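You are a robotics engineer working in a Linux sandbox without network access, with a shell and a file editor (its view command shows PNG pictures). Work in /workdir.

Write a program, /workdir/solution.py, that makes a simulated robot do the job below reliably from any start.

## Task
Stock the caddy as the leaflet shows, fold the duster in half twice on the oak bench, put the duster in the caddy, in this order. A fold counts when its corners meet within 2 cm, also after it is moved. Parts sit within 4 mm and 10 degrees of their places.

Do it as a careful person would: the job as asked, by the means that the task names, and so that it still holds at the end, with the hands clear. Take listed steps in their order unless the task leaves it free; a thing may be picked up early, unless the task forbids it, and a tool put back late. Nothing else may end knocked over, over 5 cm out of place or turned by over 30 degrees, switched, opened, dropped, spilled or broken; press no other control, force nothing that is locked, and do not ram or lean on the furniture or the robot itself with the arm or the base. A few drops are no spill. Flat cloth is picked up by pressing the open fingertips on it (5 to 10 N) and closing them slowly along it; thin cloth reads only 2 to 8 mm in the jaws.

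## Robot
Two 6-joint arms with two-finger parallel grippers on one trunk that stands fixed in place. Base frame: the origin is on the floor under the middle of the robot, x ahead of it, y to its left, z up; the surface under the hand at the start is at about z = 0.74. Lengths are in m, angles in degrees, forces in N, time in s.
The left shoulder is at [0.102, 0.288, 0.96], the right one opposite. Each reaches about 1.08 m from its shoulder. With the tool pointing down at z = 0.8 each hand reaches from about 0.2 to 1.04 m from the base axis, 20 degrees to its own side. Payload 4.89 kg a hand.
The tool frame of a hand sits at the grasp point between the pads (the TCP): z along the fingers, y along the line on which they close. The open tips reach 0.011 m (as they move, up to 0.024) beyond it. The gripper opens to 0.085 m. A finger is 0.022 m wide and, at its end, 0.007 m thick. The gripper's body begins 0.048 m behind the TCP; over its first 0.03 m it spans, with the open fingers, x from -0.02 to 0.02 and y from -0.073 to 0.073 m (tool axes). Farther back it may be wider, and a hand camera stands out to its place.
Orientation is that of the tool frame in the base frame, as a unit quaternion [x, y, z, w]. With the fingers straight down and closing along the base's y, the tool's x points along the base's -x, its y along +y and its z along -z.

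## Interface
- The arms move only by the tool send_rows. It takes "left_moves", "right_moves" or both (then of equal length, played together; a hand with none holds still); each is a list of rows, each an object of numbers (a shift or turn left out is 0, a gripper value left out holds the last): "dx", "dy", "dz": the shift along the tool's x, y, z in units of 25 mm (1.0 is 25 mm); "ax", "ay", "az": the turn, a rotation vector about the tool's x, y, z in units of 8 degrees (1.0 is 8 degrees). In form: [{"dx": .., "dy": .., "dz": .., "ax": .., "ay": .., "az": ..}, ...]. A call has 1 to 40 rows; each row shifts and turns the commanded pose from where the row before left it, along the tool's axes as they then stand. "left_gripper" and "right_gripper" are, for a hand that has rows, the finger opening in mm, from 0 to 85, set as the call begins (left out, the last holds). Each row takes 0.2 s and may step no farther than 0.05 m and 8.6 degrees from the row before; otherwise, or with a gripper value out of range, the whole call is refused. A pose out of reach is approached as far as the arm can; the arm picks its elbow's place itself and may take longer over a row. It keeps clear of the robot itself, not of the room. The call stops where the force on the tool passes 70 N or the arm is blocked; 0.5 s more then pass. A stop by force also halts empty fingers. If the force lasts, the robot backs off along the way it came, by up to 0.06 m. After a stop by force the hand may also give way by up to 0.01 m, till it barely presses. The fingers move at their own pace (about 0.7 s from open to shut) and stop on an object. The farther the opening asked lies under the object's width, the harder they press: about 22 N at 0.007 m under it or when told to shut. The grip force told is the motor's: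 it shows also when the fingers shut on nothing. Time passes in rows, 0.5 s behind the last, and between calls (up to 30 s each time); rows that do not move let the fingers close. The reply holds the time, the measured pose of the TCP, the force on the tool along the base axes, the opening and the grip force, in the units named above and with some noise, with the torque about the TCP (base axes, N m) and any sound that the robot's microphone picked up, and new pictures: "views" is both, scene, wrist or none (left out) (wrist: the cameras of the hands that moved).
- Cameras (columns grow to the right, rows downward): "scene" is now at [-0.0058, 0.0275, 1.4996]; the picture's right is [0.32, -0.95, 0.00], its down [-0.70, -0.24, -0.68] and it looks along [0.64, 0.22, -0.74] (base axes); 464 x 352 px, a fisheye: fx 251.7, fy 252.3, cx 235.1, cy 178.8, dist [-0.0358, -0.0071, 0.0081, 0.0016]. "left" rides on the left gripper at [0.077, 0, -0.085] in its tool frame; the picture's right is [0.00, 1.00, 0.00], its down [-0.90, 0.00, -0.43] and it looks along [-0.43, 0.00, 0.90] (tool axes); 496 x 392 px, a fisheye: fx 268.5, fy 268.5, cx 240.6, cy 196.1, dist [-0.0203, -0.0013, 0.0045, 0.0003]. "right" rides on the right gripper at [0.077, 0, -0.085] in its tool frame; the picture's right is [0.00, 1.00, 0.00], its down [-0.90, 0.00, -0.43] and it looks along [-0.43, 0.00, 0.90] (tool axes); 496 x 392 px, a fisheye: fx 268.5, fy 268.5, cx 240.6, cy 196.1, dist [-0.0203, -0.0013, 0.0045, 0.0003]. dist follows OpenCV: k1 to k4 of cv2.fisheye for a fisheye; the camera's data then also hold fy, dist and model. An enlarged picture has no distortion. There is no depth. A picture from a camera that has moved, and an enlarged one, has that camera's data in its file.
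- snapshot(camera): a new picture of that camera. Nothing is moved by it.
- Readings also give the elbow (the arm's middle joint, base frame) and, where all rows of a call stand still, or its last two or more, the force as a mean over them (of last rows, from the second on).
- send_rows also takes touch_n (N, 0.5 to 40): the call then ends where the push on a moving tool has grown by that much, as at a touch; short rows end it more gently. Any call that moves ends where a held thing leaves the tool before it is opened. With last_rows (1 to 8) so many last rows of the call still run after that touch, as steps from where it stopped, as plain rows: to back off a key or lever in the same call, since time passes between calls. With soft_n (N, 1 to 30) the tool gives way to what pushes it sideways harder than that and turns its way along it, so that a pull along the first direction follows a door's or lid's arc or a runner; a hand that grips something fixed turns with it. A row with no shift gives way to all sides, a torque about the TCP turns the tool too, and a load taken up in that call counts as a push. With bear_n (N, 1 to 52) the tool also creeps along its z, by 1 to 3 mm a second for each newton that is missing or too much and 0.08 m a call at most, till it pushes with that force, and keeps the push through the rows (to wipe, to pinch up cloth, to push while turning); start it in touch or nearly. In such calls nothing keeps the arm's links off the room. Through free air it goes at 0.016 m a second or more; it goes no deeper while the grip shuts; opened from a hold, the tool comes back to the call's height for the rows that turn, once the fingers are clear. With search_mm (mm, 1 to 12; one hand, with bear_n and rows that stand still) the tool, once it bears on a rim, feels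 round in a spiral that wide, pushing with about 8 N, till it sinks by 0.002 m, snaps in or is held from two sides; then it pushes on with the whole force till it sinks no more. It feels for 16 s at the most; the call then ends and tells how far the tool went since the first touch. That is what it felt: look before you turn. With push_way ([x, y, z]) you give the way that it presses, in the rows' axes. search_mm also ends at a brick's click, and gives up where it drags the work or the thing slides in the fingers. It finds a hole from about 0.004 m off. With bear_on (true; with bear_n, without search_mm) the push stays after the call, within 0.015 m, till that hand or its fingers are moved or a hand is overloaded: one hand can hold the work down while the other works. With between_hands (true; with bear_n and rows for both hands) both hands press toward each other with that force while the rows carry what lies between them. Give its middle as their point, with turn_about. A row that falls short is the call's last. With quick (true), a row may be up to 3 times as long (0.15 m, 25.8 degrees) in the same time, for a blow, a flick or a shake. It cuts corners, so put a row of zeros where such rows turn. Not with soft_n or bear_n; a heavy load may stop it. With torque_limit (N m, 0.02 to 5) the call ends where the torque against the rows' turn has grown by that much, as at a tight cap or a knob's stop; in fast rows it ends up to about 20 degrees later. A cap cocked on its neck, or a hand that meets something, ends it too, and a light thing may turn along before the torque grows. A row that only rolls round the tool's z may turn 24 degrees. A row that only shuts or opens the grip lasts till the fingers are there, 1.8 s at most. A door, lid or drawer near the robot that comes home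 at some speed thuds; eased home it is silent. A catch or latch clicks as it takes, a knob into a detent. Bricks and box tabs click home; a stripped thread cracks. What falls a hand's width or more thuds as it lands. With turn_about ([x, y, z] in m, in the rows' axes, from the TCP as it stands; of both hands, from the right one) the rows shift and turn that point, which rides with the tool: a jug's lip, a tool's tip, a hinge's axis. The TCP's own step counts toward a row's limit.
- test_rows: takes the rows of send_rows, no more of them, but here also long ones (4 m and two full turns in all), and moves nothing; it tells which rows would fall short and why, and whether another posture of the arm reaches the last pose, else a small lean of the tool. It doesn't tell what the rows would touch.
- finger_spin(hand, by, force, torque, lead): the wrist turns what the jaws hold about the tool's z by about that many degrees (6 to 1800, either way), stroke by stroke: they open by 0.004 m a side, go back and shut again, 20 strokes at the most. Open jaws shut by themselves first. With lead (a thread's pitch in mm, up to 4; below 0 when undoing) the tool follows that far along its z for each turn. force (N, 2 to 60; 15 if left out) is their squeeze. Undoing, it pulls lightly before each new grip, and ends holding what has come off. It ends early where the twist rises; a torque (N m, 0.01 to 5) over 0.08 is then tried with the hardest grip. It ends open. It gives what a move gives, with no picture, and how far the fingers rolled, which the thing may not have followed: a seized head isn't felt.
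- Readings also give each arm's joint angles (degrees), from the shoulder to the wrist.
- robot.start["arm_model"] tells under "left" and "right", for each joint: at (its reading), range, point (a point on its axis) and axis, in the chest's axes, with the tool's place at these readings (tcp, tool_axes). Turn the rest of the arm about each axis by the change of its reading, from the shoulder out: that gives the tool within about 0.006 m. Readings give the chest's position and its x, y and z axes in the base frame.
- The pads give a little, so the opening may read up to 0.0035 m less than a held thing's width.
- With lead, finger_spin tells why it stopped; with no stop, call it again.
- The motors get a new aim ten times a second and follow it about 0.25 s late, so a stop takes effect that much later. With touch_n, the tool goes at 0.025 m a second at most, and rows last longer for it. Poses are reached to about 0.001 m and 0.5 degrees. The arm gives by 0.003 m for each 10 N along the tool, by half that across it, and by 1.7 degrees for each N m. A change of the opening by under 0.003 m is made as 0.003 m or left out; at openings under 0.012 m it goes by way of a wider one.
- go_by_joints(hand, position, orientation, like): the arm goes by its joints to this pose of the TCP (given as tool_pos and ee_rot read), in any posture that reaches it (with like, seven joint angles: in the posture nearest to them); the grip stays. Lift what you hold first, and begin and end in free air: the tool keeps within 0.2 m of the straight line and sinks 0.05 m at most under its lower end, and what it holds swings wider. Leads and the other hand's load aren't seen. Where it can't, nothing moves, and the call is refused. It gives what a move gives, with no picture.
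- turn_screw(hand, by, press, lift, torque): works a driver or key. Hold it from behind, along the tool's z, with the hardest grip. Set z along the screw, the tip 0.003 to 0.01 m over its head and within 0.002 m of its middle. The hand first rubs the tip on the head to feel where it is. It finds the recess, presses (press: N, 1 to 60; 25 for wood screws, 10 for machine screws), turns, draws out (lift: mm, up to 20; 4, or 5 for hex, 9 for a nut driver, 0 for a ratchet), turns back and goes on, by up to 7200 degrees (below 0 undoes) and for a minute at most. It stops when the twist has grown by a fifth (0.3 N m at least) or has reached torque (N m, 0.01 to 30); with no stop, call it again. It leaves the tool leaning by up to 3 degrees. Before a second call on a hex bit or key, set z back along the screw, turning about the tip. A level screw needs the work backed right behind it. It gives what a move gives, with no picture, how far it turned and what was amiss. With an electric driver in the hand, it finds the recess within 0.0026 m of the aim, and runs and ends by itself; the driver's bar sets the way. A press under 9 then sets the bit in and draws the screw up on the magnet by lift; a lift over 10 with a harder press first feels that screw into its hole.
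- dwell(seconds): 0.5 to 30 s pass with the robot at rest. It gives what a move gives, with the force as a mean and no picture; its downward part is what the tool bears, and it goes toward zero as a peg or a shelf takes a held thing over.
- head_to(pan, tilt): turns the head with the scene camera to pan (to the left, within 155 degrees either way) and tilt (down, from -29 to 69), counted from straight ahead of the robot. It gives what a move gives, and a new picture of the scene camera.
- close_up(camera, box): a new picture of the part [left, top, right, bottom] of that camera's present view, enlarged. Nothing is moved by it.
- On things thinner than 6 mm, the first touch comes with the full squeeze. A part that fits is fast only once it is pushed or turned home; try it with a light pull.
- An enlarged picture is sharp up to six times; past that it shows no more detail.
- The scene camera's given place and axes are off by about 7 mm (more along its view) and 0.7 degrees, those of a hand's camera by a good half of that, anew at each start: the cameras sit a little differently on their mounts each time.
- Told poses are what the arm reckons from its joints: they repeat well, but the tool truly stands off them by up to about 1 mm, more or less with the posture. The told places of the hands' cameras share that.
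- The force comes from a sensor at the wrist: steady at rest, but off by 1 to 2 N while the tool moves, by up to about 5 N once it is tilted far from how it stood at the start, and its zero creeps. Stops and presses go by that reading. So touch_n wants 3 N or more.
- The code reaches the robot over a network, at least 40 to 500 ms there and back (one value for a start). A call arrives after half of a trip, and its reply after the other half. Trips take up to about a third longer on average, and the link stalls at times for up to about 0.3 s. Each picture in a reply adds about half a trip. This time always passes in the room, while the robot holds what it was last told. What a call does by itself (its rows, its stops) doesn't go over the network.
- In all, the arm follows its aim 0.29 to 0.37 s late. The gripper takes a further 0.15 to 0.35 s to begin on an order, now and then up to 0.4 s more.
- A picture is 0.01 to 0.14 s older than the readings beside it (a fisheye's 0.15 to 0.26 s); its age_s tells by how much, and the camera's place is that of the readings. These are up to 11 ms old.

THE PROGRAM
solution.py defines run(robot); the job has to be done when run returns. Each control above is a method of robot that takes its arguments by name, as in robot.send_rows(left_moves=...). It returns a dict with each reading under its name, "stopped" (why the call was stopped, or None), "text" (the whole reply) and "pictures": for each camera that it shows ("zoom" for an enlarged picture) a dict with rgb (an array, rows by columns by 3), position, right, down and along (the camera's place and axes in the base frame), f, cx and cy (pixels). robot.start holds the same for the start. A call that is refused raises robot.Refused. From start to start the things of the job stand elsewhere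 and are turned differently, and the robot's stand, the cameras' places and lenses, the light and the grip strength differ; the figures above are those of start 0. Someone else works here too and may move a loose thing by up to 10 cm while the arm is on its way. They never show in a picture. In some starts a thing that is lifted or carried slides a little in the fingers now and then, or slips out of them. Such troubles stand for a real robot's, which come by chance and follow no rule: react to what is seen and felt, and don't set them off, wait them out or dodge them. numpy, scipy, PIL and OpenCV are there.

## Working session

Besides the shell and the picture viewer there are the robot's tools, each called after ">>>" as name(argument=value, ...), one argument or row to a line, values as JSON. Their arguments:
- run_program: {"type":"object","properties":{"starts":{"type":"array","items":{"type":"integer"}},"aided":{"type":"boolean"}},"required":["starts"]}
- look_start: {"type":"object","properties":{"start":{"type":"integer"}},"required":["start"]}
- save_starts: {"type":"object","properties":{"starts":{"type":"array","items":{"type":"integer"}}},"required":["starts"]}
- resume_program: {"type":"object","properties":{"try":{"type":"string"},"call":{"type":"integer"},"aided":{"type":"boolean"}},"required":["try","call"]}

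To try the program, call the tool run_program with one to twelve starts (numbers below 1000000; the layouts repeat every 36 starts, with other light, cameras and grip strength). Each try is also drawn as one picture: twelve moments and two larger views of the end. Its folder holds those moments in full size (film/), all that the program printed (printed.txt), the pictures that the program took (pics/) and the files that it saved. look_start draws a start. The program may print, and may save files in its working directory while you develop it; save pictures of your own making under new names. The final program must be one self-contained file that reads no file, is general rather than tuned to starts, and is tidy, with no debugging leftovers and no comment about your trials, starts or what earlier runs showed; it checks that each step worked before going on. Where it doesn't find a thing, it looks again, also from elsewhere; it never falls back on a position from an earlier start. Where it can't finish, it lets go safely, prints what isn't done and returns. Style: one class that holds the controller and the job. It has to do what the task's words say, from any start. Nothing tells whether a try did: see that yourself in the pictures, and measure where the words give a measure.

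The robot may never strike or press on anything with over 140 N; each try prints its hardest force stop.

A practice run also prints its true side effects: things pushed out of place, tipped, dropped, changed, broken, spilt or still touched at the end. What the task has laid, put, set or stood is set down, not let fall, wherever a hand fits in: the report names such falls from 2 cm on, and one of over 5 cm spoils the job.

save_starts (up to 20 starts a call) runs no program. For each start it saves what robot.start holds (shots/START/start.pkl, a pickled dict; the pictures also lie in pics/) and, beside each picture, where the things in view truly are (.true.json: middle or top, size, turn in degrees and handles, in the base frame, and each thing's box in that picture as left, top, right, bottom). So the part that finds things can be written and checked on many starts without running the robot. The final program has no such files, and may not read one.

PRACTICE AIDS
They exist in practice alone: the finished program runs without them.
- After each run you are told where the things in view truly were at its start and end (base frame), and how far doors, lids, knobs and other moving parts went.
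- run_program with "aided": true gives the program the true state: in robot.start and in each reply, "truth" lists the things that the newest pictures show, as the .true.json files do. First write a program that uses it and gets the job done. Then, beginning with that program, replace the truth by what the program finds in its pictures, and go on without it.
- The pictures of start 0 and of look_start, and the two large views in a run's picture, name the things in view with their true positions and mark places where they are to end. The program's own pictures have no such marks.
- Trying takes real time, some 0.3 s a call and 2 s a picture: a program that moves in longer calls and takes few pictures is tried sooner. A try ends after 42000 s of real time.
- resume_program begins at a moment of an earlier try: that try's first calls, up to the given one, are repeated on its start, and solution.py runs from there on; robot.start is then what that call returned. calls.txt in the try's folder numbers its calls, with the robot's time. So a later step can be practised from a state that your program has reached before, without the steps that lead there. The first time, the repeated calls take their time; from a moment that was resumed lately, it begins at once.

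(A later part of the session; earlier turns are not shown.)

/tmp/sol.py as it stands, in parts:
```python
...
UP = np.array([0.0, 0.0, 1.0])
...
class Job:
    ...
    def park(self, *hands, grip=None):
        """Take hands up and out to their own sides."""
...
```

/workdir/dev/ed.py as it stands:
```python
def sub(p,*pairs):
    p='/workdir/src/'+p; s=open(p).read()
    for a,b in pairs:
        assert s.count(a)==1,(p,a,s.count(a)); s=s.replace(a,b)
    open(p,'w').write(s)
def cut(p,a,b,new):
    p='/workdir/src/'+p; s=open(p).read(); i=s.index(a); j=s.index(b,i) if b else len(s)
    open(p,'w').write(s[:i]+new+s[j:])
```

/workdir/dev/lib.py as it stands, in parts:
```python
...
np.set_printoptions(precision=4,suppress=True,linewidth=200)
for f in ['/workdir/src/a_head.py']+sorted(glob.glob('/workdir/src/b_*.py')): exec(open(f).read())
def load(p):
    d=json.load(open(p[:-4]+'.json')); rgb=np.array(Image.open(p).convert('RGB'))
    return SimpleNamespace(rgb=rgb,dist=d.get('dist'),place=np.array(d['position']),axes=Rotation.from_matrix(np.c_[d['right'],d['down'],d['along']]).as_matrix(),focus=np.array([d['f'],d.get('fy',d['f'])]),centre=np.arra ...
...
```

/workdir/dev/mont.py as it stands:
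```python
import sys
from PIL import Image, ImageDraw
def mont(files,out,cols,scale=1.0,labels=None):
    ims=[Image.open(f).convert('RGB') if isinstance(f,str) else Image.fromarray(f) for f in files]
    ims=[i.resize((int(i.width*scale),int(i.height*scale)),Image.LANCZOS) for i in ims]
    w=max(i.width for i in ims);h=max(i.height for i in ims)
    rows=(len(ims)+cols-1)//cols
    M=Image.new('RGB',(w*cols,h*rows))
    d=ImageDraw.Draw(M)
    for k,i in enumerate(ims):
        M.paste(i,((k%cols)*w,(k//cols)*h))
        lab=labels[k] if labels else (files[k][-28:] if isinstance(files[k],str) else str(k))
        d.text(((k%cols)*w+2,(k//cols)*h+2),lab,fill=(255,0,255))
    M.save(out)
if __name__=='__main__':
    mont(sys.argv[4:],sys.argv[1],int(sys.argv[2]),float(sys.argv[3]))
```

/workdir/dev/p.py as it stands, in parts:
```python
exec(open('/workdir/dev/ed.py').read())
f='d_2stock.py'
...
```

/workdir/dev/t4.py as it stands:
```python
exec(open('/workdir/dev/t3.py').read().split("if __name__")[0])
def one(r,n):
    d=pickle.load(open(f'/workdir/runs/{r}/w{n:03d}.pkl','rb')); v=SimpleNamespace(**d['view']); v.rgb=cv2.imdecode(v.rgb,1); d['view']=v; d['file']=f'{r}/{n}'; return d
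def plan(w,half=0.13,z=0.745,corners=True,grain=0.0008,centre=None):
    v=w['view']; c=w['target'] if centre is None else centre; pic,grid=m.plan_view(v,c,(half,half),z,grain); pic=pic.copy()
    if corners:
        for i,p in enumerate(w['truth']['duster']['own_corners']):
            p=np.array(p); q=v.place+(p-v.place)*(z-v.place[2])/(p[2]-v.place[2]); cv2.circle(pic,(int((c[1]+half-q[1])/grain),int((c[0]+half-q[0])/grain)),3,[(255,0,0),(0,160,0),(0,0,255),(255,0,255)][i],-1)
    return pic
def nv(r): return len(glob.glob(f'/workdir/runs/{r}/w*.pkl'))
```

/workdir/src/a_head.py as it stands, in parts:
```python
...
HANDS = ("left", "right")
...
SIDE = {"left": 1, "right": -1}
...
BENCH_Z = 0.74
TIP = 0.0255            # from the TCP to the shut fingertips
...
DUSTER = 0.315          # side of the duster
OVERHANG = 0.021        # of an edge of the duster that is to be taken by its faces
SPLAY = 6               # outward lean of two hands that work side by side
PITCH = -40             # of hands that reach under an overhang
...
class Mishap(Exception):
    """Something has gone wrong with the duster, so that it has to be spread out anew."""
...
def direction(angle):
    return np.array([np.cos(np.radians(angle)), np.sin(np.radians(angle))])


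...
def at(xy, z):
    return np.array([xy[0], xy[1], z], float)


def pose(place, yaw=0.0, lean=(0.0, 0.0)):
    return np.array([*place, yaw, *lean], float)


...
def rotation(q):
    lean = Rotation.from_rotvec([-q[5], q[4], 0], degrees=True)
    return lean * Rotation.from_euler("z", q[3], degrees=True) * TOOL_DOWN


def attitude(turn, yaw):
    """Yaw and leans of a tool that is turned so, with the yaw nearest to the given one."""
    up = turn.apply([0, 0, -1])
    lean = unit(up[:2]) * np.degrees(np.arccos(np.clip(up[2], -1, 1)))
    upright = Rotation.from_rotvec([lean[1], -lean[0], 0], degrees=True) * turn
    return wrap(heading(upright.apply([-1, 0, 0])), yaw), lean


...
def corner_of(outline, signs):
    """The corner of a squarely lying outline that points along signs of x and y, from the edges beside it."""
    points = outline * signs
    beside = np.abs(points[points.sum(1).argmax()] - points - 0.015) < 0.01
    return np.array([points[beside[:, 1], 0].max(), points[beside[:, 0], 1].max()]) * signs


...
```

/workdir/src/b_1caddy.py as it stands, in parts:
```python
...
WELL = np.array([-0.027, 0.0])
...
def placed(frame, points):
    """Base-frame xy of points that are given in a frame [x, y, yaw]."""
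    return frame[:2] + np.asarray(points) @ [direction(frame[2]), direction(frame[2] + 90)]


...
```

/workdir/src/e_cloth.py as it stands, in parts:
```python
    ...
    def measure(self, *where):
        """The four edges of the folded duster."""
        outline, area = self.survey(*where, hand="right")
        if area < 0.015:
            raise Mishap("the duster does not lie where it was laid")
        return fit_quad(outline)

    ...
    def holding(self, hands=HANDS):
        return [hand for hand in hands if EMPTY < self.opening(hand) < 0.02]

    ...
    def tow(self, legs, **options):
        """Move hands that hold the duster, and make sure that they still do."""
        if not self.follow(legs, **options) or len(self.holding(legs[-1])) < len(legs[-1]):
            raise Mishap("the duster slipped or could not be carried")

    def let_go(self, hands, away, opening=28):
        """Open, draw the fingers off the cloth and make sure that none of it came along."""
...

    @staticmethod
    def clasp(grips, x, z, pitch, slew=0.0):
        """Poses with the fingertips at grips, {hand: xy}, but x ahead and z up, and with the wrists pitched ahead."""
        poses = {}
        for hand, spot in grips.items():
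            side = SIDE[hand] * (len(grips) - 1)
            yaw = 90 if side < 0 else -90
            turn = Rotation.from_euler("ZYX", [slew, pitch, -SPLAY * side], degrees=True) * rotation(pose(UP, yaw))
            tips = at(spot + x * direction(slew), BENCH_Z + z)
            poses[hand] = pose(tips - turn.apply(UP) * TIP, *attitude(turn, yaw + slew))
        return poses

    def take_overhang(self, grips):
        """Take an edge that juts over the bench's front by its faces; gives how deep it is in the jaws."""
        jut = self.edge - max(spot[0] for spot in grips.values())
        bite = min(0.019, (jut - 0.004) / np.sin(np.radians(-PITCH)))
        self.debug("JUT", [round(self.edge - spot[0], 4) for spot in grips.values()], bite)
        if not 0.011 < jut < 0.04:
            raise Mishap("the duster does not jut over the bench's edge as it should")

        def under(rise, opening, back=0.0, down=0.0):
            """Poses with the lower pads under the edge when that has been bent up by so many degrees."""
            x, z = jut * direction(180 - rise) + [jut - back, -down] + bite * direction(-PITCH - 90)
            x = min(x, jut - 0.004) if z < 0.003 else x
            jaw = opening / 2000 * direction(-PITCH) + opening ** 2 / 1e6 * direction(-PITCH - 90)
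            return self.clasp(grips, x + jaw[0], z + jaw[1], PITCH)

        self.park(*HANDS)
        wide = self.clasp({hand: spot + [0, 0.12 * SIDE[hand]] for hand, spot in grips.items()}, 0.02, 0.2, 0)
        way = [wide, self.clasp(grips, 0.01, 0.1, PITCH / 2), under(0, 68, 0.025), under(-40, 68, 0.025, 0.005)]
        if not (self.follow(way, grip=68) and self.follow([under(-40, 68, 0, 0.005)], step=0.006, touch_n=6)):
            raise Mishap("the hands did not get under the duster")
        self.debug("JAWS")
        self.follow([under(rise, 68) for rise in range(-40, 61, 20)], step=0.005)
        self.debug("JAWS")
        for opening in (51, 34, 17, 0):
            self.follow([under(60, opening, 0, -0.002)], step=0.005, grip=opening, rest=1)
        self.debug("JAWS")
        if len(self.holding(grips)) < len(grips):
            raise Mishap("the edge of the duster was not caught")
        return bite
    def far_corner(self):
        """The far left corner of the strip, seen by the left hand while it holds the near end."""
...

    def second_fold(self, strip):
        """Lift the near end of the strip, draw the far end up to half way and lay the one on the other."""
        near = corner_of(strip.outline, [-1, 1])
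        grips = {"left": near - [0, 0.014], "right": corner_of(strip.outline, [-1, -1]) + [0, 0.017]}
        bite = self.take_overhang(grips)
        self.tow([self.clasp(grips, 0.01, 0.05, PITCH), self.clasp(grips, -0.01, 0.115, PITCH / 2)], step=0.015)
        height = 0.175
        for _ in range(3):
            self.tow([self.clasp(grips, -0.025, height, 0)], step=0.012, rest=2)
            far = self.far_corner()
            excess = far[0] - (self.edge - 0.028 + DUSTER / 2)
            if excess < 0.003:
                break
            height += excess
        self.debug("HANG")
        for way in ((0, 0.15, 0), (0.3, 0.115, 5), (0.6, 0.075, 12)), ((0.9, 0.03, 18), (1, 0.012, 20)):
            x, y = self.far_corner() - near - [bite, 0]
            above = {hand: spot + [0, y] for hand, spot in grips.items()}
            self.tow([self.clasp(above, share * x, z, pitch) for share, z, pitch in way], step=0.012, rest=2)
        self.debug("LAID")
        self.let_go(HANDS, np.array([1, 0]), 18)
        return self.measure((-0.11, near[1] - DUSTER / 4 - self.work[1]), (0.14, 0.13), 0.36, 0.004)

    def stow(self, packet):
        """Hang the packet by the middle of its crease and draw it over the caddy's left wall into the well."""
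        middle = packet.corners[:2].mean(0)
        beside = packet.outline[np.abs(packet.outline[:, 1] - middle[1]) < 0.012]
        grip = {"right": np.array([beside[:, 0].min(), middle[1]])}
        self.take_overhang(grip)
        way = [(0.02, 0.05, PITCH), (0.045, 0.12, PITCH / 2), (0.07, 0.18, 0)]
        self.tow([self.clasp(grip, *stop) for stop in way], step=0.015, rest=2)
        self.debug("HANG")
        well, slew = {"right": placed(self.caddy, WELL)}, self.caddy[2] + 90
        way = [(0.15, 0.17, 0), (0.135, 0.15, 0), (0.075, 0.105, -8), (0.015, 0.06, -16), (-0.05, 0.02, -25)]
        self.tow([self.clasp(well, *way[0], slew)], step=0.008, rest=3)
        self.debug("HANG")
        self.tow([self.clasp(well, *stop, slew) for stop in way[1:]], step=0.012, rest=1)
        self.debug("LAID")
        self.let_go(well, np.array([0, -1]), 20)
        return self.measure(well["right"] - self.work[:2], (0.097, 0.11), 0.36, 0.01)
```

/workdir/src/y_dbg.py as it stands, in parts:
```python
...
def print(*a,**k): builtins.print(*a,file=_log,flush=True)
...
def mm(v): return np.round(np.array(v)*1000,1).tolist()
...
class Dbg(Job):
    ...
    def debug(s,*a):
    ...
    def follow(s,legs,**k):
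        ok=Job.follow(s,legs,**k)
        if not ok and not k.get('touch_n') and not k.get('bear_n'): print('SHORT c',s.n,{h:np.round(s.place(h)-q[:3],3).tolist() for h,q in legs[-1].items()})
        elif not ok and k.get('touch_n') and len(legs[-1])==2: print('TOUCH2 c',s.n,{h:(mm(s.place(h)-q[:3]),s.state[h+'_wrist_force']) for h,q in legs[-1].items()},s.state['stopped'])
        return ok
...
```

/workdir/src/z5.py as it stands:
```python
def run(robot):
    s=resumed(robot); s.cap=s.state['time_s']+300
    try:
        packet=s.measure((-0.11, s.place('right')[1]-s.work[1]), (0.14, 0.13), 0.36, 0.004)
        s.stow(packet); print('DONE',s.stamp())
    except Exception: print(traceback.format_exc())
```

View /tmp/a.png

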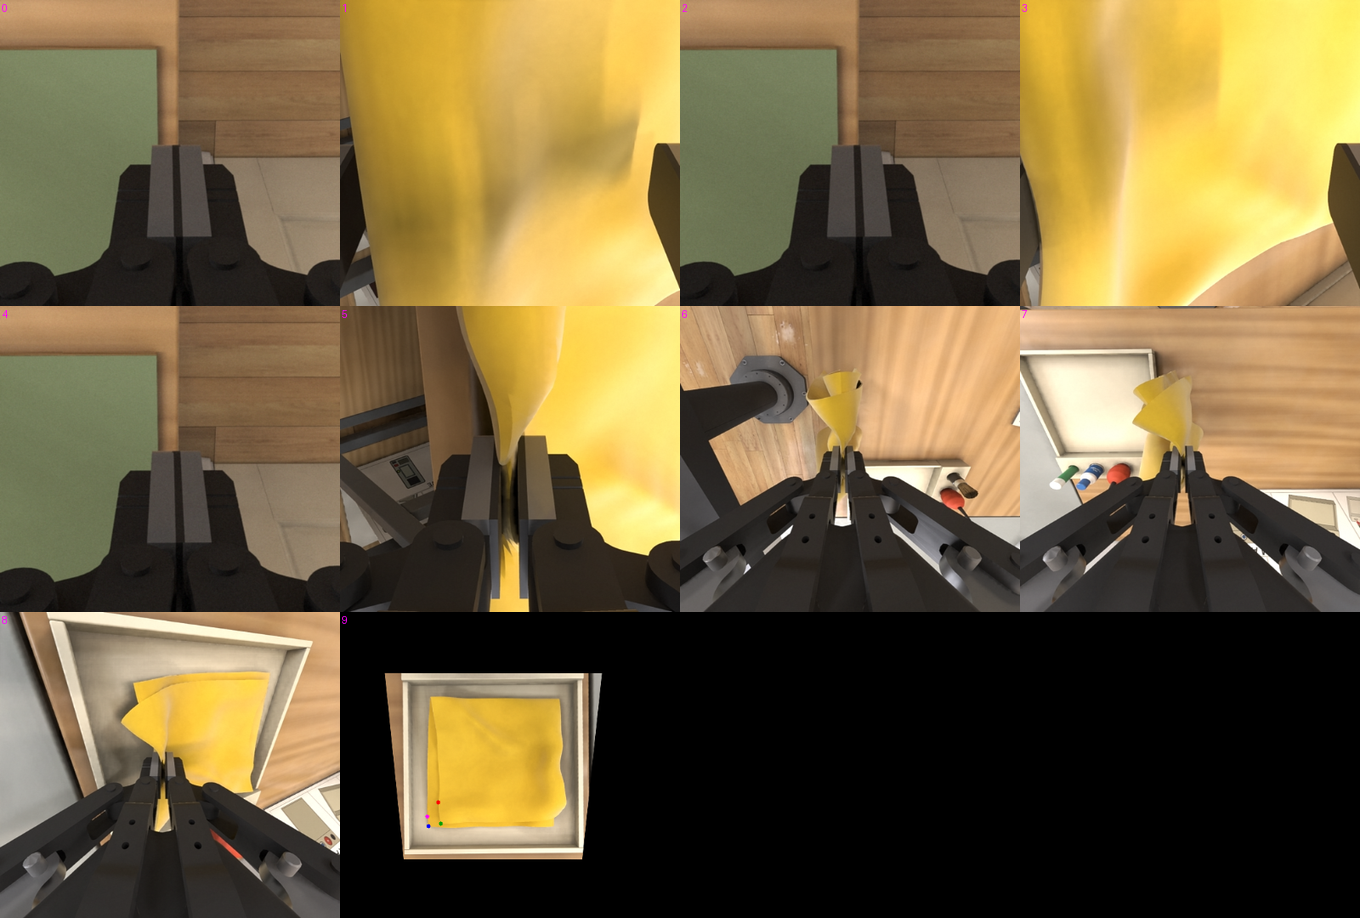

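```bash
cd /workdir; ls runs/046_start140
```

```text
calls.txt
film
film.png
log.txt
pics
printed.txt
s01_JAWSleft.png
s02_JAWSright.png
s03_JAWSleft.png
s04_JAWSright.png
s05_JAWSleft.png
s06_JAWSright.png
s07_HANG.png
s08_HANG.png
s09_LAID.png
solution.py
w001.pkl
w002.pkl
```

```bash
cd /workdir && cat > dev/cc.py <<'E'
import sys,glob,re,ast,numpy as np
for d in sorted(glob.glob('runs/'+sys.argv[1]+'*')):
    L=open(d+'/log.txt').read().split('\n'); print(d[5:])
    for i,l in enumerate(L):
        if l.startswith('MEASURE') and 'TRUE' in L[i+1]:
            C=np.array(ast.literal_eval(re.search(r'TRUE (\[\[.*?\]\])',L[i+1]).group(1))); tag=l.split()[1]
            e=re.search(r'edges (\[.*?\]) stray (\S+) gaps (\[.*?\])',l); E=np.round(ast.literal_eval(e.group(1))).astype(int).tolist()
            D=np.linalg.norm(C[:,None]-C,axis=-1)
            if tag=='first_fold':
                o=np.argsort(C[:,0]); pr=[sorted(o[:2],key=lambda k:C[k,2]),sorted(o[2:],key=lambda k:C[k,2])]
                print('  F1',*[f"{a}{b} d{np.round(C[b,:2]-C[a,:2]).astype(int).tolist()} z{C[a,2]:.0f},{C[b,2]:.0f}" for a,b in pr],E,e.group(2))
            else:
                m=C.mean(0); print('  F2' if tag=='second_fold' else '  ST',*[f"{k}:{C[k,0]-m[0]:.0f},{C[k,1]-m[1]:.0f},{C[k,2]:.0f}" for k in range(4)],f'max {D.max():.0f} xy {np.linalg.norm(C[:,None,:2]-C[:,:2],axis=-1).max():.0f}',E,e.group(2))
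E
python dev/cc.py 045_
```

```text
045_start116
  F1 01 d[7, -8] z-3,-3 23 d[-2, 11] z1,3 [156, 314, 161, 314] 5.6
  F2 0:8,3,7 1:-9,-4,8 2:3,-5,2 3:-1,6,1 max 18 xy 18 [159, 156, 160, 160] 2.9
  ST 0:-5,-5,7 1:23,2,7 2:-9,-3,21 3:-8,5,14 max 35 xy 32 [158, 165, 157, 164] 4.8
045_start117
  F1 12 d[1, 19] z-4,-1 03 d[1, 8] z1,6 [155, 317, 158, 316] 4.4
  F2 0:1,-2,1 1:-7,-10,14 2:3,4,4 3:2,8,4 max 22 xy 20 [160, 158, 159, 157] 4.1
  ST 0:-14,-4,10 1:24,2,7 2:-2,-1,7 3:-8,3,7 max 38 xy 37 [156, 163, 158, 169] 6.8
045_start122
045_start124
  F1 03 d[8, 16] z-15,2 12 d[15, 5] z1,3 [155, 310, 158, 319] 10.3
  F2 0:8,-8,6 1:-14,0,1 2:-1,4,2 3:7,4,3 max 24 xy 24 [163, 156, 157, 164] 3.8
  ST 0:6,-1,7 1:0,-4,23 2:-4,3,9 3:-4,1,8 max 17 xy 11 [160, 159, 158, 162] 4.4
045_start140
  F1 21 d[4, -8] z-4,-3 30 d[3, -7] z1,1 [157, 317, 159, 315] 6.3
  F2 0:1,-1,1 1:-5,-5,15 2:6,1,6 3:-3,5,1 max 17 xy 13 [159, 157, 162, 159] 3.6
  ST 0:-12,-1,14 1:21,3,7 2:-4,-2,7 3:-6,0,13 max 34 xy 33 [154, 161, 159, 169] 4.7
045_start142
045_start154
  F1 32 d[-3, -6] z5,7 10 d[1, 7] z1,3 [155, 314, 160, 320] 5.6
  F2 0:1,4,3 1:-1,-2,1 2:-1,-4,10 3:1,1,10 max 11 xy 8 [159, 160, 161, 160] 4.5
045_start168
  F1 23 d[3, 10] z-6,-3 10 d[1, 11] z1,1 [154, 316, 158, 316] 6.7
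  F2 0:-4,10,2 1:-5,-1,1 2:4,-10,7 3:5,0,5 max 22 xy 22 [158, 146, 165, 167] 8.9
045_start184
  F1 12 d[-8, -19] z0,8 30 d[5, 1] z1,12 [154, 314, 160, 322] 5.8
  F2 0:2,3,10 1:0,3,11 2:1,-9,9 3:-3,3,1 max 15 xy 13 [160, 157, 158, 156] 3.6
  ST 0:-10,2,7 1:5,2,8 2:12,-2,7 3:-7,-2,11 max 22 xy 22 [156, 160, 159, 162] 4.0
045_start185
045_start193
  F1 10 d[-5, 18] z-6,-4 23 d[1, 15] z5,6 [157, 314, 156, 302] 8.0
  F2 0:41,49,7 1:-113,-136,-33 2:36,35,4 3:37,52,5 max 244 xy 241 [184, 136, 157, 169] 10.6
  ST 0:-24,60,7 1:100,-111,13 2:-50,-16,36 3:-27,68,9 max 220 xy 219 [193, 98, 141, 169] 48.1
045_start214
  F1 30 d[-7, 7] z-3,-2 12 d[1, -4] z1,1 [159, 311, 158, 314] 6.6
  F2 0:1,1,4 1:3,3,2 2:5,-1,1 3:-8,-3,8 max 15 xy 13 [160, 155, 158, 155] 2.9
  ST 0:-1,-2,7 1:-9,1,12 2:-14,-3,15 3:23,4,7 max 38 xy 38 [155, 161, 160, 172] 5.8
```

```bash
cd /workdir && cat src/z6.py; python - <<'E'
import json,glob
o=[]
for n in range(36):
    for f in glob.glob(f'shots/{n}/**/*scene*.true.json',recursive=True):
        t=json.load(open(f)); t=t if isinstance(t,list) else t.get('things',t)
        c=[x for x in t if x['name']=='caddy' and 'centre' in x]
        if c: o.append((round(c[0]['centre'][1],3),round(c[0]['centre'][0],3),n)); break
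print(sorted(o))
E
git -C /workdir status 2>/dev/null | head -1; grep -n "def stow" -A22 runs/045_start140/solution.py | head -40
```

```text
def box(x0,x1,y0,y1):
    c=np.array([[x0,y1],[x0,y0],[x1,y0],[x1,y1]]); return fit_quad(np.vstack([np.linspace(c[i-1],c[i],100) for i in range(4)]))
class Air(Dbg):
    up=0.07
    def holding(s,hands=HANDS): return list(hands)
    def debug(s,*a): pass
    def pinch(s,grips,*a,**k): s.follow(s.approach(grips,BENCH_Z+TIP+0.01),grip=0); return list(grips)
    def let_go(s,hands,away,o=0): s.follow([{h:shifted(s.pose(h),away*0.015,0.1) for h in hands}]); print('letgo',s.n)
    def measure(s,*w): s.park('left'); s.y=w[0][1]+s.work[1]; return box(s.edge-0.021,s.edge+0.29,s.y-0.079,s.y+0.079)
    def far_corner(s): return np.array([s.edge+0.132,s.y+0.079])
    def tow(s,legs,**k): s.follow(legs,**k)
    def rows(s,legs,*a):
        return Job.rows(s,legs,*a)
    def follow(s,legs,**k):
        legs=[{h:np.r_[q[:2],max(q[2],0.83) if q[0]>s.edge+0.05 else q[2],q[3:]] for h,q in l.items()} for l in legs]
        t=s.state['time_s']; k.pop('touch_n',0); ok=Dbg.follow(s,legs,**k)
        bad=[l[:160] for l in s.state['text'].split('\n') if 'out of reach' in l or 'other arm' in l]
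        if bad: print('c',s.n,traceback.extract_stack()[-3].name,traceback.extract_stack()[-2].name,bad)
        s.j=max(getattr(s,'j',0),s.state['left_joint angles'][3],s.state['right_joint angles'][3])
        return True
def run(robot):
    s=Air(robot); s.cap=900
    try:
        c=[t for t in robot.start['truth'] if t['name']=='caddy' and 'centre' in t][0]['centre']
        s.caddy=np.array([c[0],c[1],0]); s.edge=c[0]-0.189; s.work=np.array([s.edge+0.168,c[1]+0.336,0.74]); print('work',s.work)
        s.park('left','right',grip=0); w=s.work
        q=s.first_fold(box(w[0]-0.15,w[0]+0.16,w[1]-0.157,w[1]+0.157)); print('F1',s.j)
        q=s.second_fold(q); print('F2',s.j); s.stow(q); print('DONE',s.j,s.stamp())
    except Exception: print(traceback.format_exc())
[(-0.375, 0.548, 13), (-0.375, 0.648, 34), (-0.325, 0.548, 9), (-0.325, 0.548, 22), (-0.325, 0.598, 1), (-0.325, 0.598, 6), (-0.325, 0.598, 10), (-0.325, 0.598, 11), (-0.325, 0.598, 12), (-0.325, 0.598, 15), (-0.325, 0.598, 16), (-0.325, 0.598, 18), (-0.325, 0.598, 20), (-0.325, 0.598, 29), (-0.275, 0.548, 5), (-0.275, 0.548, 17), (-0.275, 0.548, 23), (-0.275, 0.548, 25), (-0.275, 0.548, 26), (-0.275, 0.548, 31), (-0.275, 0.548, 33), (-0.275, 0.548, 35), (-0.275, 0.598, 2), (-0.275, 0.648, 7), (-0.275, 0.648, 27), (-0.225, 0.548, 0), (-0.225, 0.548, 21), (-0.225, 0.548, 24), (-0.225, 0.548, 30), (-0.225, 0.598, 3), (-0.225, 0.648, 14), (-0.225, 0.648, 28), (-0.175, 0.548, 8), (-0.175, 0.548, 19), (-0.175, 0.598, 32), (-0.175, 0.648, 4)]
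1272:    def stow(self, packet):
1273-        """Hang the packet by its crease and draw it over the caddy's near wall into the well."""
1274-        line, bite = self.take_overhang(packet)
1275-        way = [(0.02, 0.05, PITCH), (0.04, 0.12, PITCH / 2), (0.05, 0.18, 0)]
1276-        self.tow([self.clasp(line, *stop) for stop in way], step=0.015, rest=2)
1277-        half = (line[0] - line[1])[1] / 2
1278-        rim = placed(self.caddy, [[0, half], [0, -half]])
1279-        way = [(-0.175, 0.17, 0), (-0.16, 0.15, 0), (-0.1, 0.105, 0), (-0.04, 0.06, -4), (0.015, 0.022, -8)]
1280-        self.tow([self.clasp(rim, *way[0])], step=0.025, rest=2)
1281-        self.debug("HANG")
1282-        self.tow([self.clasp(rim, *stop) for stop in way[1:]], step=0.012, rest=1)
1283-        self.debug("LAID")
1284-        self.let_go(HANDS, np.array([0, 0]), 20)
1285-        return self.measure(placed(self.caddy, WELL) - self.work[:2], (0.097, 0.11), 0.36, 0.01)
1286-
1287-    # ---------------------------------------------------------------- the job
1288-
1289-    def lay_down_duster(self):
1290-        """Put the duster back on the bench from wherever the hands have it, and clear the hands."""
1291-        self.wait(HANDS, 3)
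1292-        keeper = next(iter(self.holding()), None)
1293-        for hand in HANDS:
1294-            if hand != keeper:
```

```bash
cd /workdir
python - <<'E'
exec(open('/workdir/dev/ed.py').read())
f='src/e_cloth.py'
cut(f,'    @staticmethod\n    def clasp','    def far_corner','''    @staticmethod
    def clasp(line, x, z, pitch, slew=0.0):
        """Poses with the fingertips at the ends of a line (left, right) but x ahead and z up, the wrists pitched ahead."""
        poses = {}
        for hand, spot in zip(HANDS, line):
            turn = Rotation.from_euler("ZYX", [slew, pitch, -SPLAY * SIDE[hand]], degrees=True) * rotation(pose(UP, -90))
            tips = at(spot + x * direction(slew), BENCH_Z + z)
            poses[hand] = pose(tips - turn.apply(UP) * TIP, *attitude(turn, slew - 90))
        return poses

    def take_overhang(self, piece):
        """Take the edge that juts over the bench's front by its faces; gives the two grips and their depth."""
        line = np.array([corner_of(piece.outline, [-1, 1]) - [0, 0.014], corner_of(piece.outline, [-1, -1]) + [0, 0.017]])
        jut = self.edge - line[:, 0].max()
        bite = min(0.019, (jut - 0.004) / np.sin(np.radians(-PITCH)))
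        self.debug("JUT", mm(self.edge - line[:, 0]), bite)
        if not 0.011 < jut < 0.04:
            raise Mishap("the duster does not jut over the bench's edge as it should")

        def under(rise, opening, back=0.0, down=0.0):
            """Poses with the lower pads under the edge when that has been bent up by so many degrees."""
            x, z = jut * direction(180 - rise) + [jut - back, -down] + bite * direction(-PITCH - 90)
            x = min(x, jut - 0.004) if z < 0.003 else x
            jaw = opening / 2000 * direction(-PITCH) + opening ** 2 / 1e6 * direction(-PITCH - 90)
            return self.clasp(line, x + jaw[0], z + jaw[1], PITCH)

        self.park(*HANDS)
        way = [self.clasp(line + [[0, 0.12], [0, -0.12]], 0.02, 0.2, 0), self.clasp(line, 0.01, 0.1, PITCH / 2),
               under(0, 68, 0.025), under(-40, 68, 0.025, 0.005)]
        if not (self.follow(way, grip=68) and self.follow([under(-40, 68, 0, 0.005)], step=0.006, touch_n=6)):
            raise Mishap("the hands did not get under the duster")
        self.follow([under(rise, 68) for rise in range(-40, 61, 20)], step=0.005)
        for opening in (51, 34, 17, 0):
            self.follow([under(60, opening, 0, -0.002)], step=0.005, grip=opening, rest=1)
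        self.debug("JAWS")
        if len(self.holding()) < 2:
            raise Mishap("the edge of the duster was not caught")
        return line, bite

''')
cut(f,'    def second_fold','','''    def second_fold(self, strip):
        """Lift the near end of the strip, draw the far end up to half way and lay the one on the other."""
        line, bite = self.take_overhang(strip)
        near = corner_of(strip.outline, [-1, 1])
        self.tow([self.clasp(line, 0.01, 0.05, PITCH), self.clasp(line, -0.01, 0.115, PITCH / 2)], step=0.015)
        height = 0.175
        for _ in range(3):
            self.tow([self.clasp(line, -0.025, height, 0)], step=0.012, rest=2)
            excess = self.far_corner()[0] - (self.edge - 0.028 + DUSTER / 2)
            if excess < 0.003:
                break
            height += excess
        self.debug("HANG")
        for way in ((0, 0.15, 0), (0.3, 0.115, 5), (0.6, 0.075, 12)), ((0.9, 0.03, 18), (1, 0.012, 20)):
            x, y = self.far_corner() - near - [bite, 0]
            self.tow([self.clasp(line + [0, y], share * x, z, pitch) for share, z, pitch in way], step=0.012, rest=2)
        self.debug("LAID")
        self.let_go(HANDS, np.array([1, 0]), 18)
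        return self.measure((-0.11, near[1] - DUSTER / 4 - self.work[1]), (0.14, 0.13), 0.36, 0.004)

    def stow(self, packet):
        """Hang the packet by its crease and draw it over the caddy's left wall into the well, the same face up."""
        line, _ = self.take_overhang(packet)
        way = [(0.02, 0.05, PITCH), (0.045, 0.12, PITCH / 2), (0.07, 0.19, 0)]
        self.tow([self.clasp(line, *stop) for stop in way], step=0.015, rest=2)
        self.debug("HANG")
        well, slew = placed(self.caddy, WELL), self.caddy[2] + 90
        here, there = line.mean(0) + [0.07, 0], well + 0.15 * direction(slew)

        def turned(middle, angle):
            return placed([*middle, angle], line - line.mean(0))

        self.tow([self.clasp(turned(here + (there - here) * t, slew * t), 0, 0.19, 0, slew * t)
                  for t in np.linspace(0, 1, 16)], step=0.012, rest=3)
        self.debug("HANG")
        way = [(0.15, 0.17, 0), (0.135, 0.15, 0), (0.075, 0.105, 8), (0.015, 0.06, 15), (-0.047, 0.02, 18)]
        self.tow([self.clasp(turned(well, slew), *stop, slew) for stop in way], step=0.012, rest=1)
        self.debug("LAID")
        self.let_go(HANDS, -direction(slew), 20)
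        return self.measure(well - self.work[:2], (0.097, 0.11), 0.36, 0.01)
''')
sub('src/a_head.py',('SPLAY = 6 ','SPLAY = 7 '))
E
grep -n "def placed" -A5 src/b_1caddy.py; bash dev/mk2.sh y_dbg.py y_state.py z5.py; cat dev/v.py
```

```text
13:def placed(frame, points):
14-    """Base-frame xy of points that are given in a frame [x, y, yaw]."""
15-    return frame[:2] + np.asarray(points) @ [direction(frame[2]), direction(frame[2] + 90)]
16-
17-
18-def rectangle(frame, size):
exec(open('/workdir/dev/t4.py').read())
from PIL import Image
import sys,re; sys.path.insert(0,'/workdir/dev')
from mont import mont
F=[]
for pat in sys.argv[1:]:
  for p in sorted(glob.glob(f'/workdir/runs/{pat}*')):
    r=p.split('/')[-1]
    for l in open(p+'/log.txt'):
        if 'truth:' in l or l.startswith(('SURVEY','MEASURE run')): continue
        print(re.sub(r' rel .*','',l.rstrip())[:260])
    F+=[cv2.resize(np.array(Image.open(f).convert('RGB')),(400,360)) for f in sorted(glob.glob(p+'/s[0-9]*.png'))]+[cv2.resize(plan(one(r,k),0.19),(360,360)) for k in range(2,nv(r)+1)]
mont(F,'/tmp/a.png',min(len(F),4),0.85)Traceback (most recent call last):
  File "<stdin>", line 3, in <module>
  File "<string>", line 7, in cut
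FileNotFoundError: [Errno 2] No such file or directory: '/workdir/src/src/e_cloth.py'
```

>>> resume_program(
  try="045_start140",
  call=503,
  aided=true,
)

```text
start 140: the program ran to its end; ended at 869 s after 30 calls; force stops 0; side effects: none; picture: runs/047_start140/film.png
truly, at the start (base frame, m): stubby brush middle [0.759, 0.378, 0.752], turned -108.0 degrees; air puffer middle [0.475, 0.509, 0.795], turned -154.0 degrees; cleaner bottle middle [0.507, 0.423, 0.785], turned -124.0 degrees; swab tube middle [0.581, 0.51, 0.783], turned -35.0 degrees; duster middle [0.645, 0.172, 0.759], its own corners [[0.595, 0.13, 0.741], [0.547, 0.207, 0.742], [0.634, 0.152, 0.78], [0.736, 0.114, 0.748]], 20% lying open; oak bench top [0.728, 0.13, 0.74], turned -90.0 degrees; caddy top [0.571, -0.175, 0.746], turned -90.0 degrees; cleaning job board middle [0.598, 0.465, 0.744], turned -90.0 degrees; caddy middle [0.598, -0.175, 0.755], turned -90.0 degrees
truly, at the end (base frame, m): stubby brush middle [0.7, -0.098, 0.791], turned -163.0 degrees; air puffer middle [0.7, -0.15, 0.8], turned 177.0 degrees; cleaner bottle middle [0.701, -0.203, 0.79], turned -127.0 degrees; swab tube middle [0.701, -0.252, 0.788], turned -172.0 degrees; duster middle [0.573, -0.175, 0.756], its own corners [[0.537, -0.104, 0.747], [0.507, -0.11, 0.755], [0.508, -0.09, 0.748], [0.515, -0.092, 0.747]], 23% lying open; oak bench top [0.728, 0.13, 0.74], turned -90.0 degrees; caddy top [0.572, -0.175, 0.746], turned -90.0 degrees; caddy middle [0.599, -0.175, 0.755], turned -90.0 degrees; cleaning job board middle [0.598, 0.465, 0.744], turned -90.0 degrees
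```

```bash
cd /workdir && python dev/v.py 047_
```

```text
STATE 045_start140
     TRUE [[-32.3, -26.5, 1.0], [-38.3, -30.5, 15.0], [-27.3, -24.5, 6.0], [-36.3, -20.5, 1.0]] d01,12,23,30,02,13 [16, 15, 11, 7, 7, 17] t 823 real 5 c 3 w 1
JUT [np.float64(0.0195)] 0.019
JAWS [[126, 67, -5], [120, 63, 9], [131, 69, 0], [122, 73, -5]] [0.4186 0.0687 0.7456] [0.4204 0.5497 1.0186]
JAWS [[127, 67, -39], [122, 63, -25], [132, 69, -34], [123, 73, -39]] [0.4176 0.0694 0.7803] [0.4204 0.5497 1.0186]
JAWS [[146, 68, -26], [132, 64, -11], [151, 70, -21], [142, 74, -26]] [0.3961 0.0685 0.7666] [0.4204 0.5497 1.0186]
HANG [[-35, 64, -154], [17, 64, -143], [6, 77, -163], [-27, 59, -155]] D [53, 26, 38, 9, 44, 46] c 19
HANG [[-52, -34, -157], [-68, 5, -143], [-72, -7, -165], [-47, -27, -162]] D [44, 25, 32, 10, 35, 43] c 21
LAID [[-36, 130, -37], [-66, 124, -29], [-65, 145, -37], [-58, 142, -37]] D [32, 22, 8, 25, 33, 21] c 23
MEASURE stow edges [163.2, 130.9, 140.9, 160.2] stray 12.7 gaps [5.9, 8.2, 9.0, 6.6]
     TRUE [[-40.3, -266.5, 7.0], [-70.3, -272.5, 15.0], [-69.3, -252.5, 8.0], [-62.3, -254.5, 7.0]] d01,12,23,30,02,13 [32, 21, 7, 25, 32, 21] t 869 real 161 c 28 w 2
DONE t 869 real 161 c 28 w 2
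```

```bash
cd /workdir && cat > /tmp/e1.py <<'E'
exec(open('/workdir/dev/ed.py').read())
f='e_cloth.py'
cut(f,'    @staticmethod\n    def clasp','    def far_corner','''    @staticmethod
    def clasp(line, x, z, pitch, slew=0.0):
        """Poses with the fingertips at the ends of a line (left, right) but x ahead and z up, the wrists pitched ahead."""
        poses = {}
        for hand, spot in zip(HANDS, line):
            turn = Rotation.from_euler("ZYX", [slew, pitch, -SPLAY * SIDE[hand]], degrees=True) * rotation(pose(UP, -90))
            tips = at(spot + x * direction(slew), BENCH_Z + z)
            poses[hand] = pose(tips - turn.apply(UP) * TIP, *attitude(turn, slew - 90))
        return poses

    def take_overhang(self, piece):
        """Take the edge that juts over the bench's front by its faces; gives the two grips and their depth."""
        line = np.array([corner_of(piece.outline, [-1, 1]) - [0, 0.014], corner_of(piece.outline, [-1, -1]) + [0, 0.017]])
        jut = self.edge - line[:, 0].max()
        bite = min(0.019, (jut - 0.004) / np.sin(np.radians(-PITCH)))
        self.debug("JUT", mm(self.edge - line[:, 0]), bite)
        if not 0.011 < jut < 0.04:
            raise Mishap("the duster does not jut over the bench's edge as it should")

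        def under(rise, opening, back=0.0, down=0.0):
            """Poses with the lower pads under the edge when that has been bent up by so many degrees."""
            x, z = jut * direction(180 - rise) + [jut - back, -down] + bite * direction(-PITCH - 90)
            x = min(x, jut - 0.004) if z < 0.003 else x
            jaw = opening / 2000 * direction(-PITCH) + opening ** 2 / 1e6 * direction(-PITCH - 90)
            return self.clasp(line, x + jaw[0], z + jaw[1], PITCH)

        self.park(*HANDS)
        way = [self.clasp(line + [[0, 0.12], [0, -0.12]], 0.02, 0.2, 0), self.clasp(line, 0.01, 0.1, PITCH / 2),
               under(0, 68, 0.025), under(-40, 68, 0.025, 0.005)]
        if not (self.follow(way, grip=68) and self.follow([under(-40, 68, 0, 0.005)], step=0.006, touch_n=6)):
            raise Mishap("the hands did not get under the duster")
        self.follow([under(rise, 68) for rise in range(-40, 61, 20)], step=0.005)
        for opening in (51, 34, 17, 0):
            self.follow([under(60, opening, 0, -0.002)], step=0.005, grip=opening, rest=1)
        self.debug("JAWS")
        if len(self.holding()) < 2:
            raise Mishap("the edge of the duster was not caught")
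        return line, bite

''')
cut(f,'    def second_fold','','''    def second_fold(self, strip):
        """Lift the near end of the strip, draw the far end up to half way and lay the one on the other."""
        line, bite = self.take_overhang(strip)
        near = corner_of(strip.outline, [-1, 1])
        self.tow([self.clasp(line, 0.01, 0.05, PITCH), self.clasp(line, -0.01, 0.115, PITCH / 2)], step=0.015)
        height = 0.175
        for _ in range(3):
            self.tow([self.clasp(line, -0.025, height, 0)], step=0.012, rest=2)
            excess = self.far_corner()[0] - (self.edge - 0.028 + DUSTER / 2)
            if excess < 0.003:
                break
            height += excess
        self.debug("HANG")
        for way in ((0, 0.15, 0), (0.3, 0.115, 5), (0.6, 0.075, 12)), ((0.9, 0.03, 18), (1, 0.012, 20)):
            x, y = self.far_corner() - near - [bite, 0]
            self.tow([self.clasp(line + [0, y], share * x, z, pitch) for share, z, pitch in way], step=0.012, rest=2)
        self.debug("LAID")
        self.let_go(HANDS, np.array([1, 0]), 18)
        return self.measure((-0.11, near[1] - DUSTER / 4 - self.work[1]), (0.14, 0.13), 0.36, 0.004)

    def stow(self, packet):
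        """Hang the packet by its crease and draw it over the caddy's left wall into the well, the same face up."""
        line, _ = self.take_overhang(packet)
        way = [(0.02, 0.05, PITCH), (0.045, 0.12, PITCH / 2), (0.07, 0.19, 0)]
        self.tow([self.clasp(line, *stop) for stop in way], step=0.015, rest=2)
        self.debug("HANG")
        well, slew = placed(self.caddy, WELL), self.caddy[2] + 90
        here, there = line.mean(0) + [0.07, 0], well + 0.15 * direction(slew)

        def turned(middle, angle):
            return placed([*middle, angle], line - line.mean(0))

        self.tow([self.clasp(turned(here + (there - here) * t, slew * t), 0, 0.19, 0, slew * t)
                  for t in np.linspace(0, 1, 16)], step=0.012, rest=3)
        self.debug("HANG")
        way = [(0.15, 0.17, 0), (0.135, 0.15, 0), (0.075, 0.105, 8), (0.015, 0.06, 15), (-0.047, 0.02, 18)]
        self.tow([self.clasp(turned(well, slew), *stop, slew) for stop in way], step=0.012, rest=1)
        self.debug("LAID")
        self.let_go(HANDS, -direction(slew), 20)
        return self.measure(well - self.work[:2], (0.097, 0.11), 0.36, 0.01)
''')
sub('a_head.py',('SPLAY = 6 ','SPLAY = 7 '))
E
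python /tmp/e1.py && bash dev/mk2.sh y_dbg.py y_state.py z5.py && grep -c "def turned" solution.py
```

```text
1
```

>>> resume_program(
  try="045_start140",
  call=503,
  aided=true,
)

```text
start 140: the program ran to its end; ended at 875 s after 28 calls; force stops 0; side effects: none; picture: runs/048_start140/film.png
truly, at the start (base frame, m): stubby brush middle [0.759, 0.378, 0.752], turned -108.0 degrees; air puffer middle [0.475, 0.509, 0.795], turned -154.0 degrees; cleaner bottle middle [0.507, 0.423, 0.785], turned -124.0 degrees; swab tube middle [0.581, 0.51, 0.783], turned -35.0 degrees; duster middle [0.645, 0.172, 0.759], its own corners [[0.595, 0.13, 0.741], [0.547, 0.207, 0.742], [0.634, 0.152, 0.78], [0.736, 0.114, 0.748]], 20% lying open; oak bench top [0.728, 0.13, 0.74], turned -90.0 degrees; caddy top [0.571, -0.175, 0.746], turned -90.0 degrees; cleaning job board middle [0.598, 0.465, 0.744], turned -90.0 degrees; caddy middle [0.598, -0.175, 0.755], turned -90.0 degrees
truly, at the end (base frame, m): stubby brush middle [0.7, -0.098, 0.791], turned -163.0 degrees; air puffer middle [0.7, -0.15, 0.8], turned 177.0 degrees; cleaner bottle middle [0.701, -0.203, 0.79], turned -127.0 degrees; swab tube middle [0.701, -0.252, 0.788], turned -172.0 degrees; duster middle [0.571, -0.175, 0.75], its own corners [[0.492, -0.108, 0.747], [0.493, -0.115, 0.757], [0.494, -0.096, 0.752], [0.495, -0.103, 0.747]], 27% lying open; oak bench top [0.728, 0.13, 0.74], turned -90.0 degrees; caddy top [0.572, -0.175, 0.746], turned -90.0 degrees; caddy middle [0.599, -0.175, 0.755], turned -90.0 degrees; cleaning job board middle [0.598, 0.465, 0.744], turned -90.0 degrees
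```

```bash
cd /workdir && python dev/v.py 048_
```

```text
STATE 045_start140
     TRUE [[-32.3, -26.5, 1.0], [-38.3, -30.5, 15.0], [-27.3, -24.5, 6.0], [-36.3, -20.5, 1.0]] d01,12,23,30,02,13 [16, 15, 11, 7, 7, 17] t 823 real 4 c 3 w 1
JUT [20.5, 19.5] 0.019
JAWS [[148, 138, -23], [125, 144, -15], [150, 141, -18], [144, 143, -23]] [0.3954 0.0008 0.7637] [0.3952 0.1372 0.7668]
HANG [[-13, 138, -164], [14, 139, -141], [12, 137, -164], [-10, 137, -160]] D [35, 23, 22, 5, 25, 31] c 15
HANG [[-142, -19, -159], [-144, 12, -139], [-140, 10, -162], [-137, -16, -158]] D [37, 24, 26, 6, 29, 35] c 17
LAID [[-149, 105, -37], [-148, 98, -27], [-147, 116, -31], [-146, 110, -37]] D [12, 18, 9, 6, 13, 16] c 19
SHORT c 23 {'left': [0.083, -0.778, -0.126]}
MEASURE stow edges [165.3, 157.1, 155.7, 157.6] stray 4.6 gaps [1.3, 5.1, 0.4, 1.2]
     TRUE [[-85.3, -270.5, 7.0], [-84.3, -277.5, 17.0], [-83.3, -258.5, 12.0], [-82.3, -265.5, 7.0]] d01,12,23,30,02,13 [12, 20, 9, 6, 13, 16] t 874 real 154 c 26 w 2
DONE t 874 real 154 c 26 w 2
```

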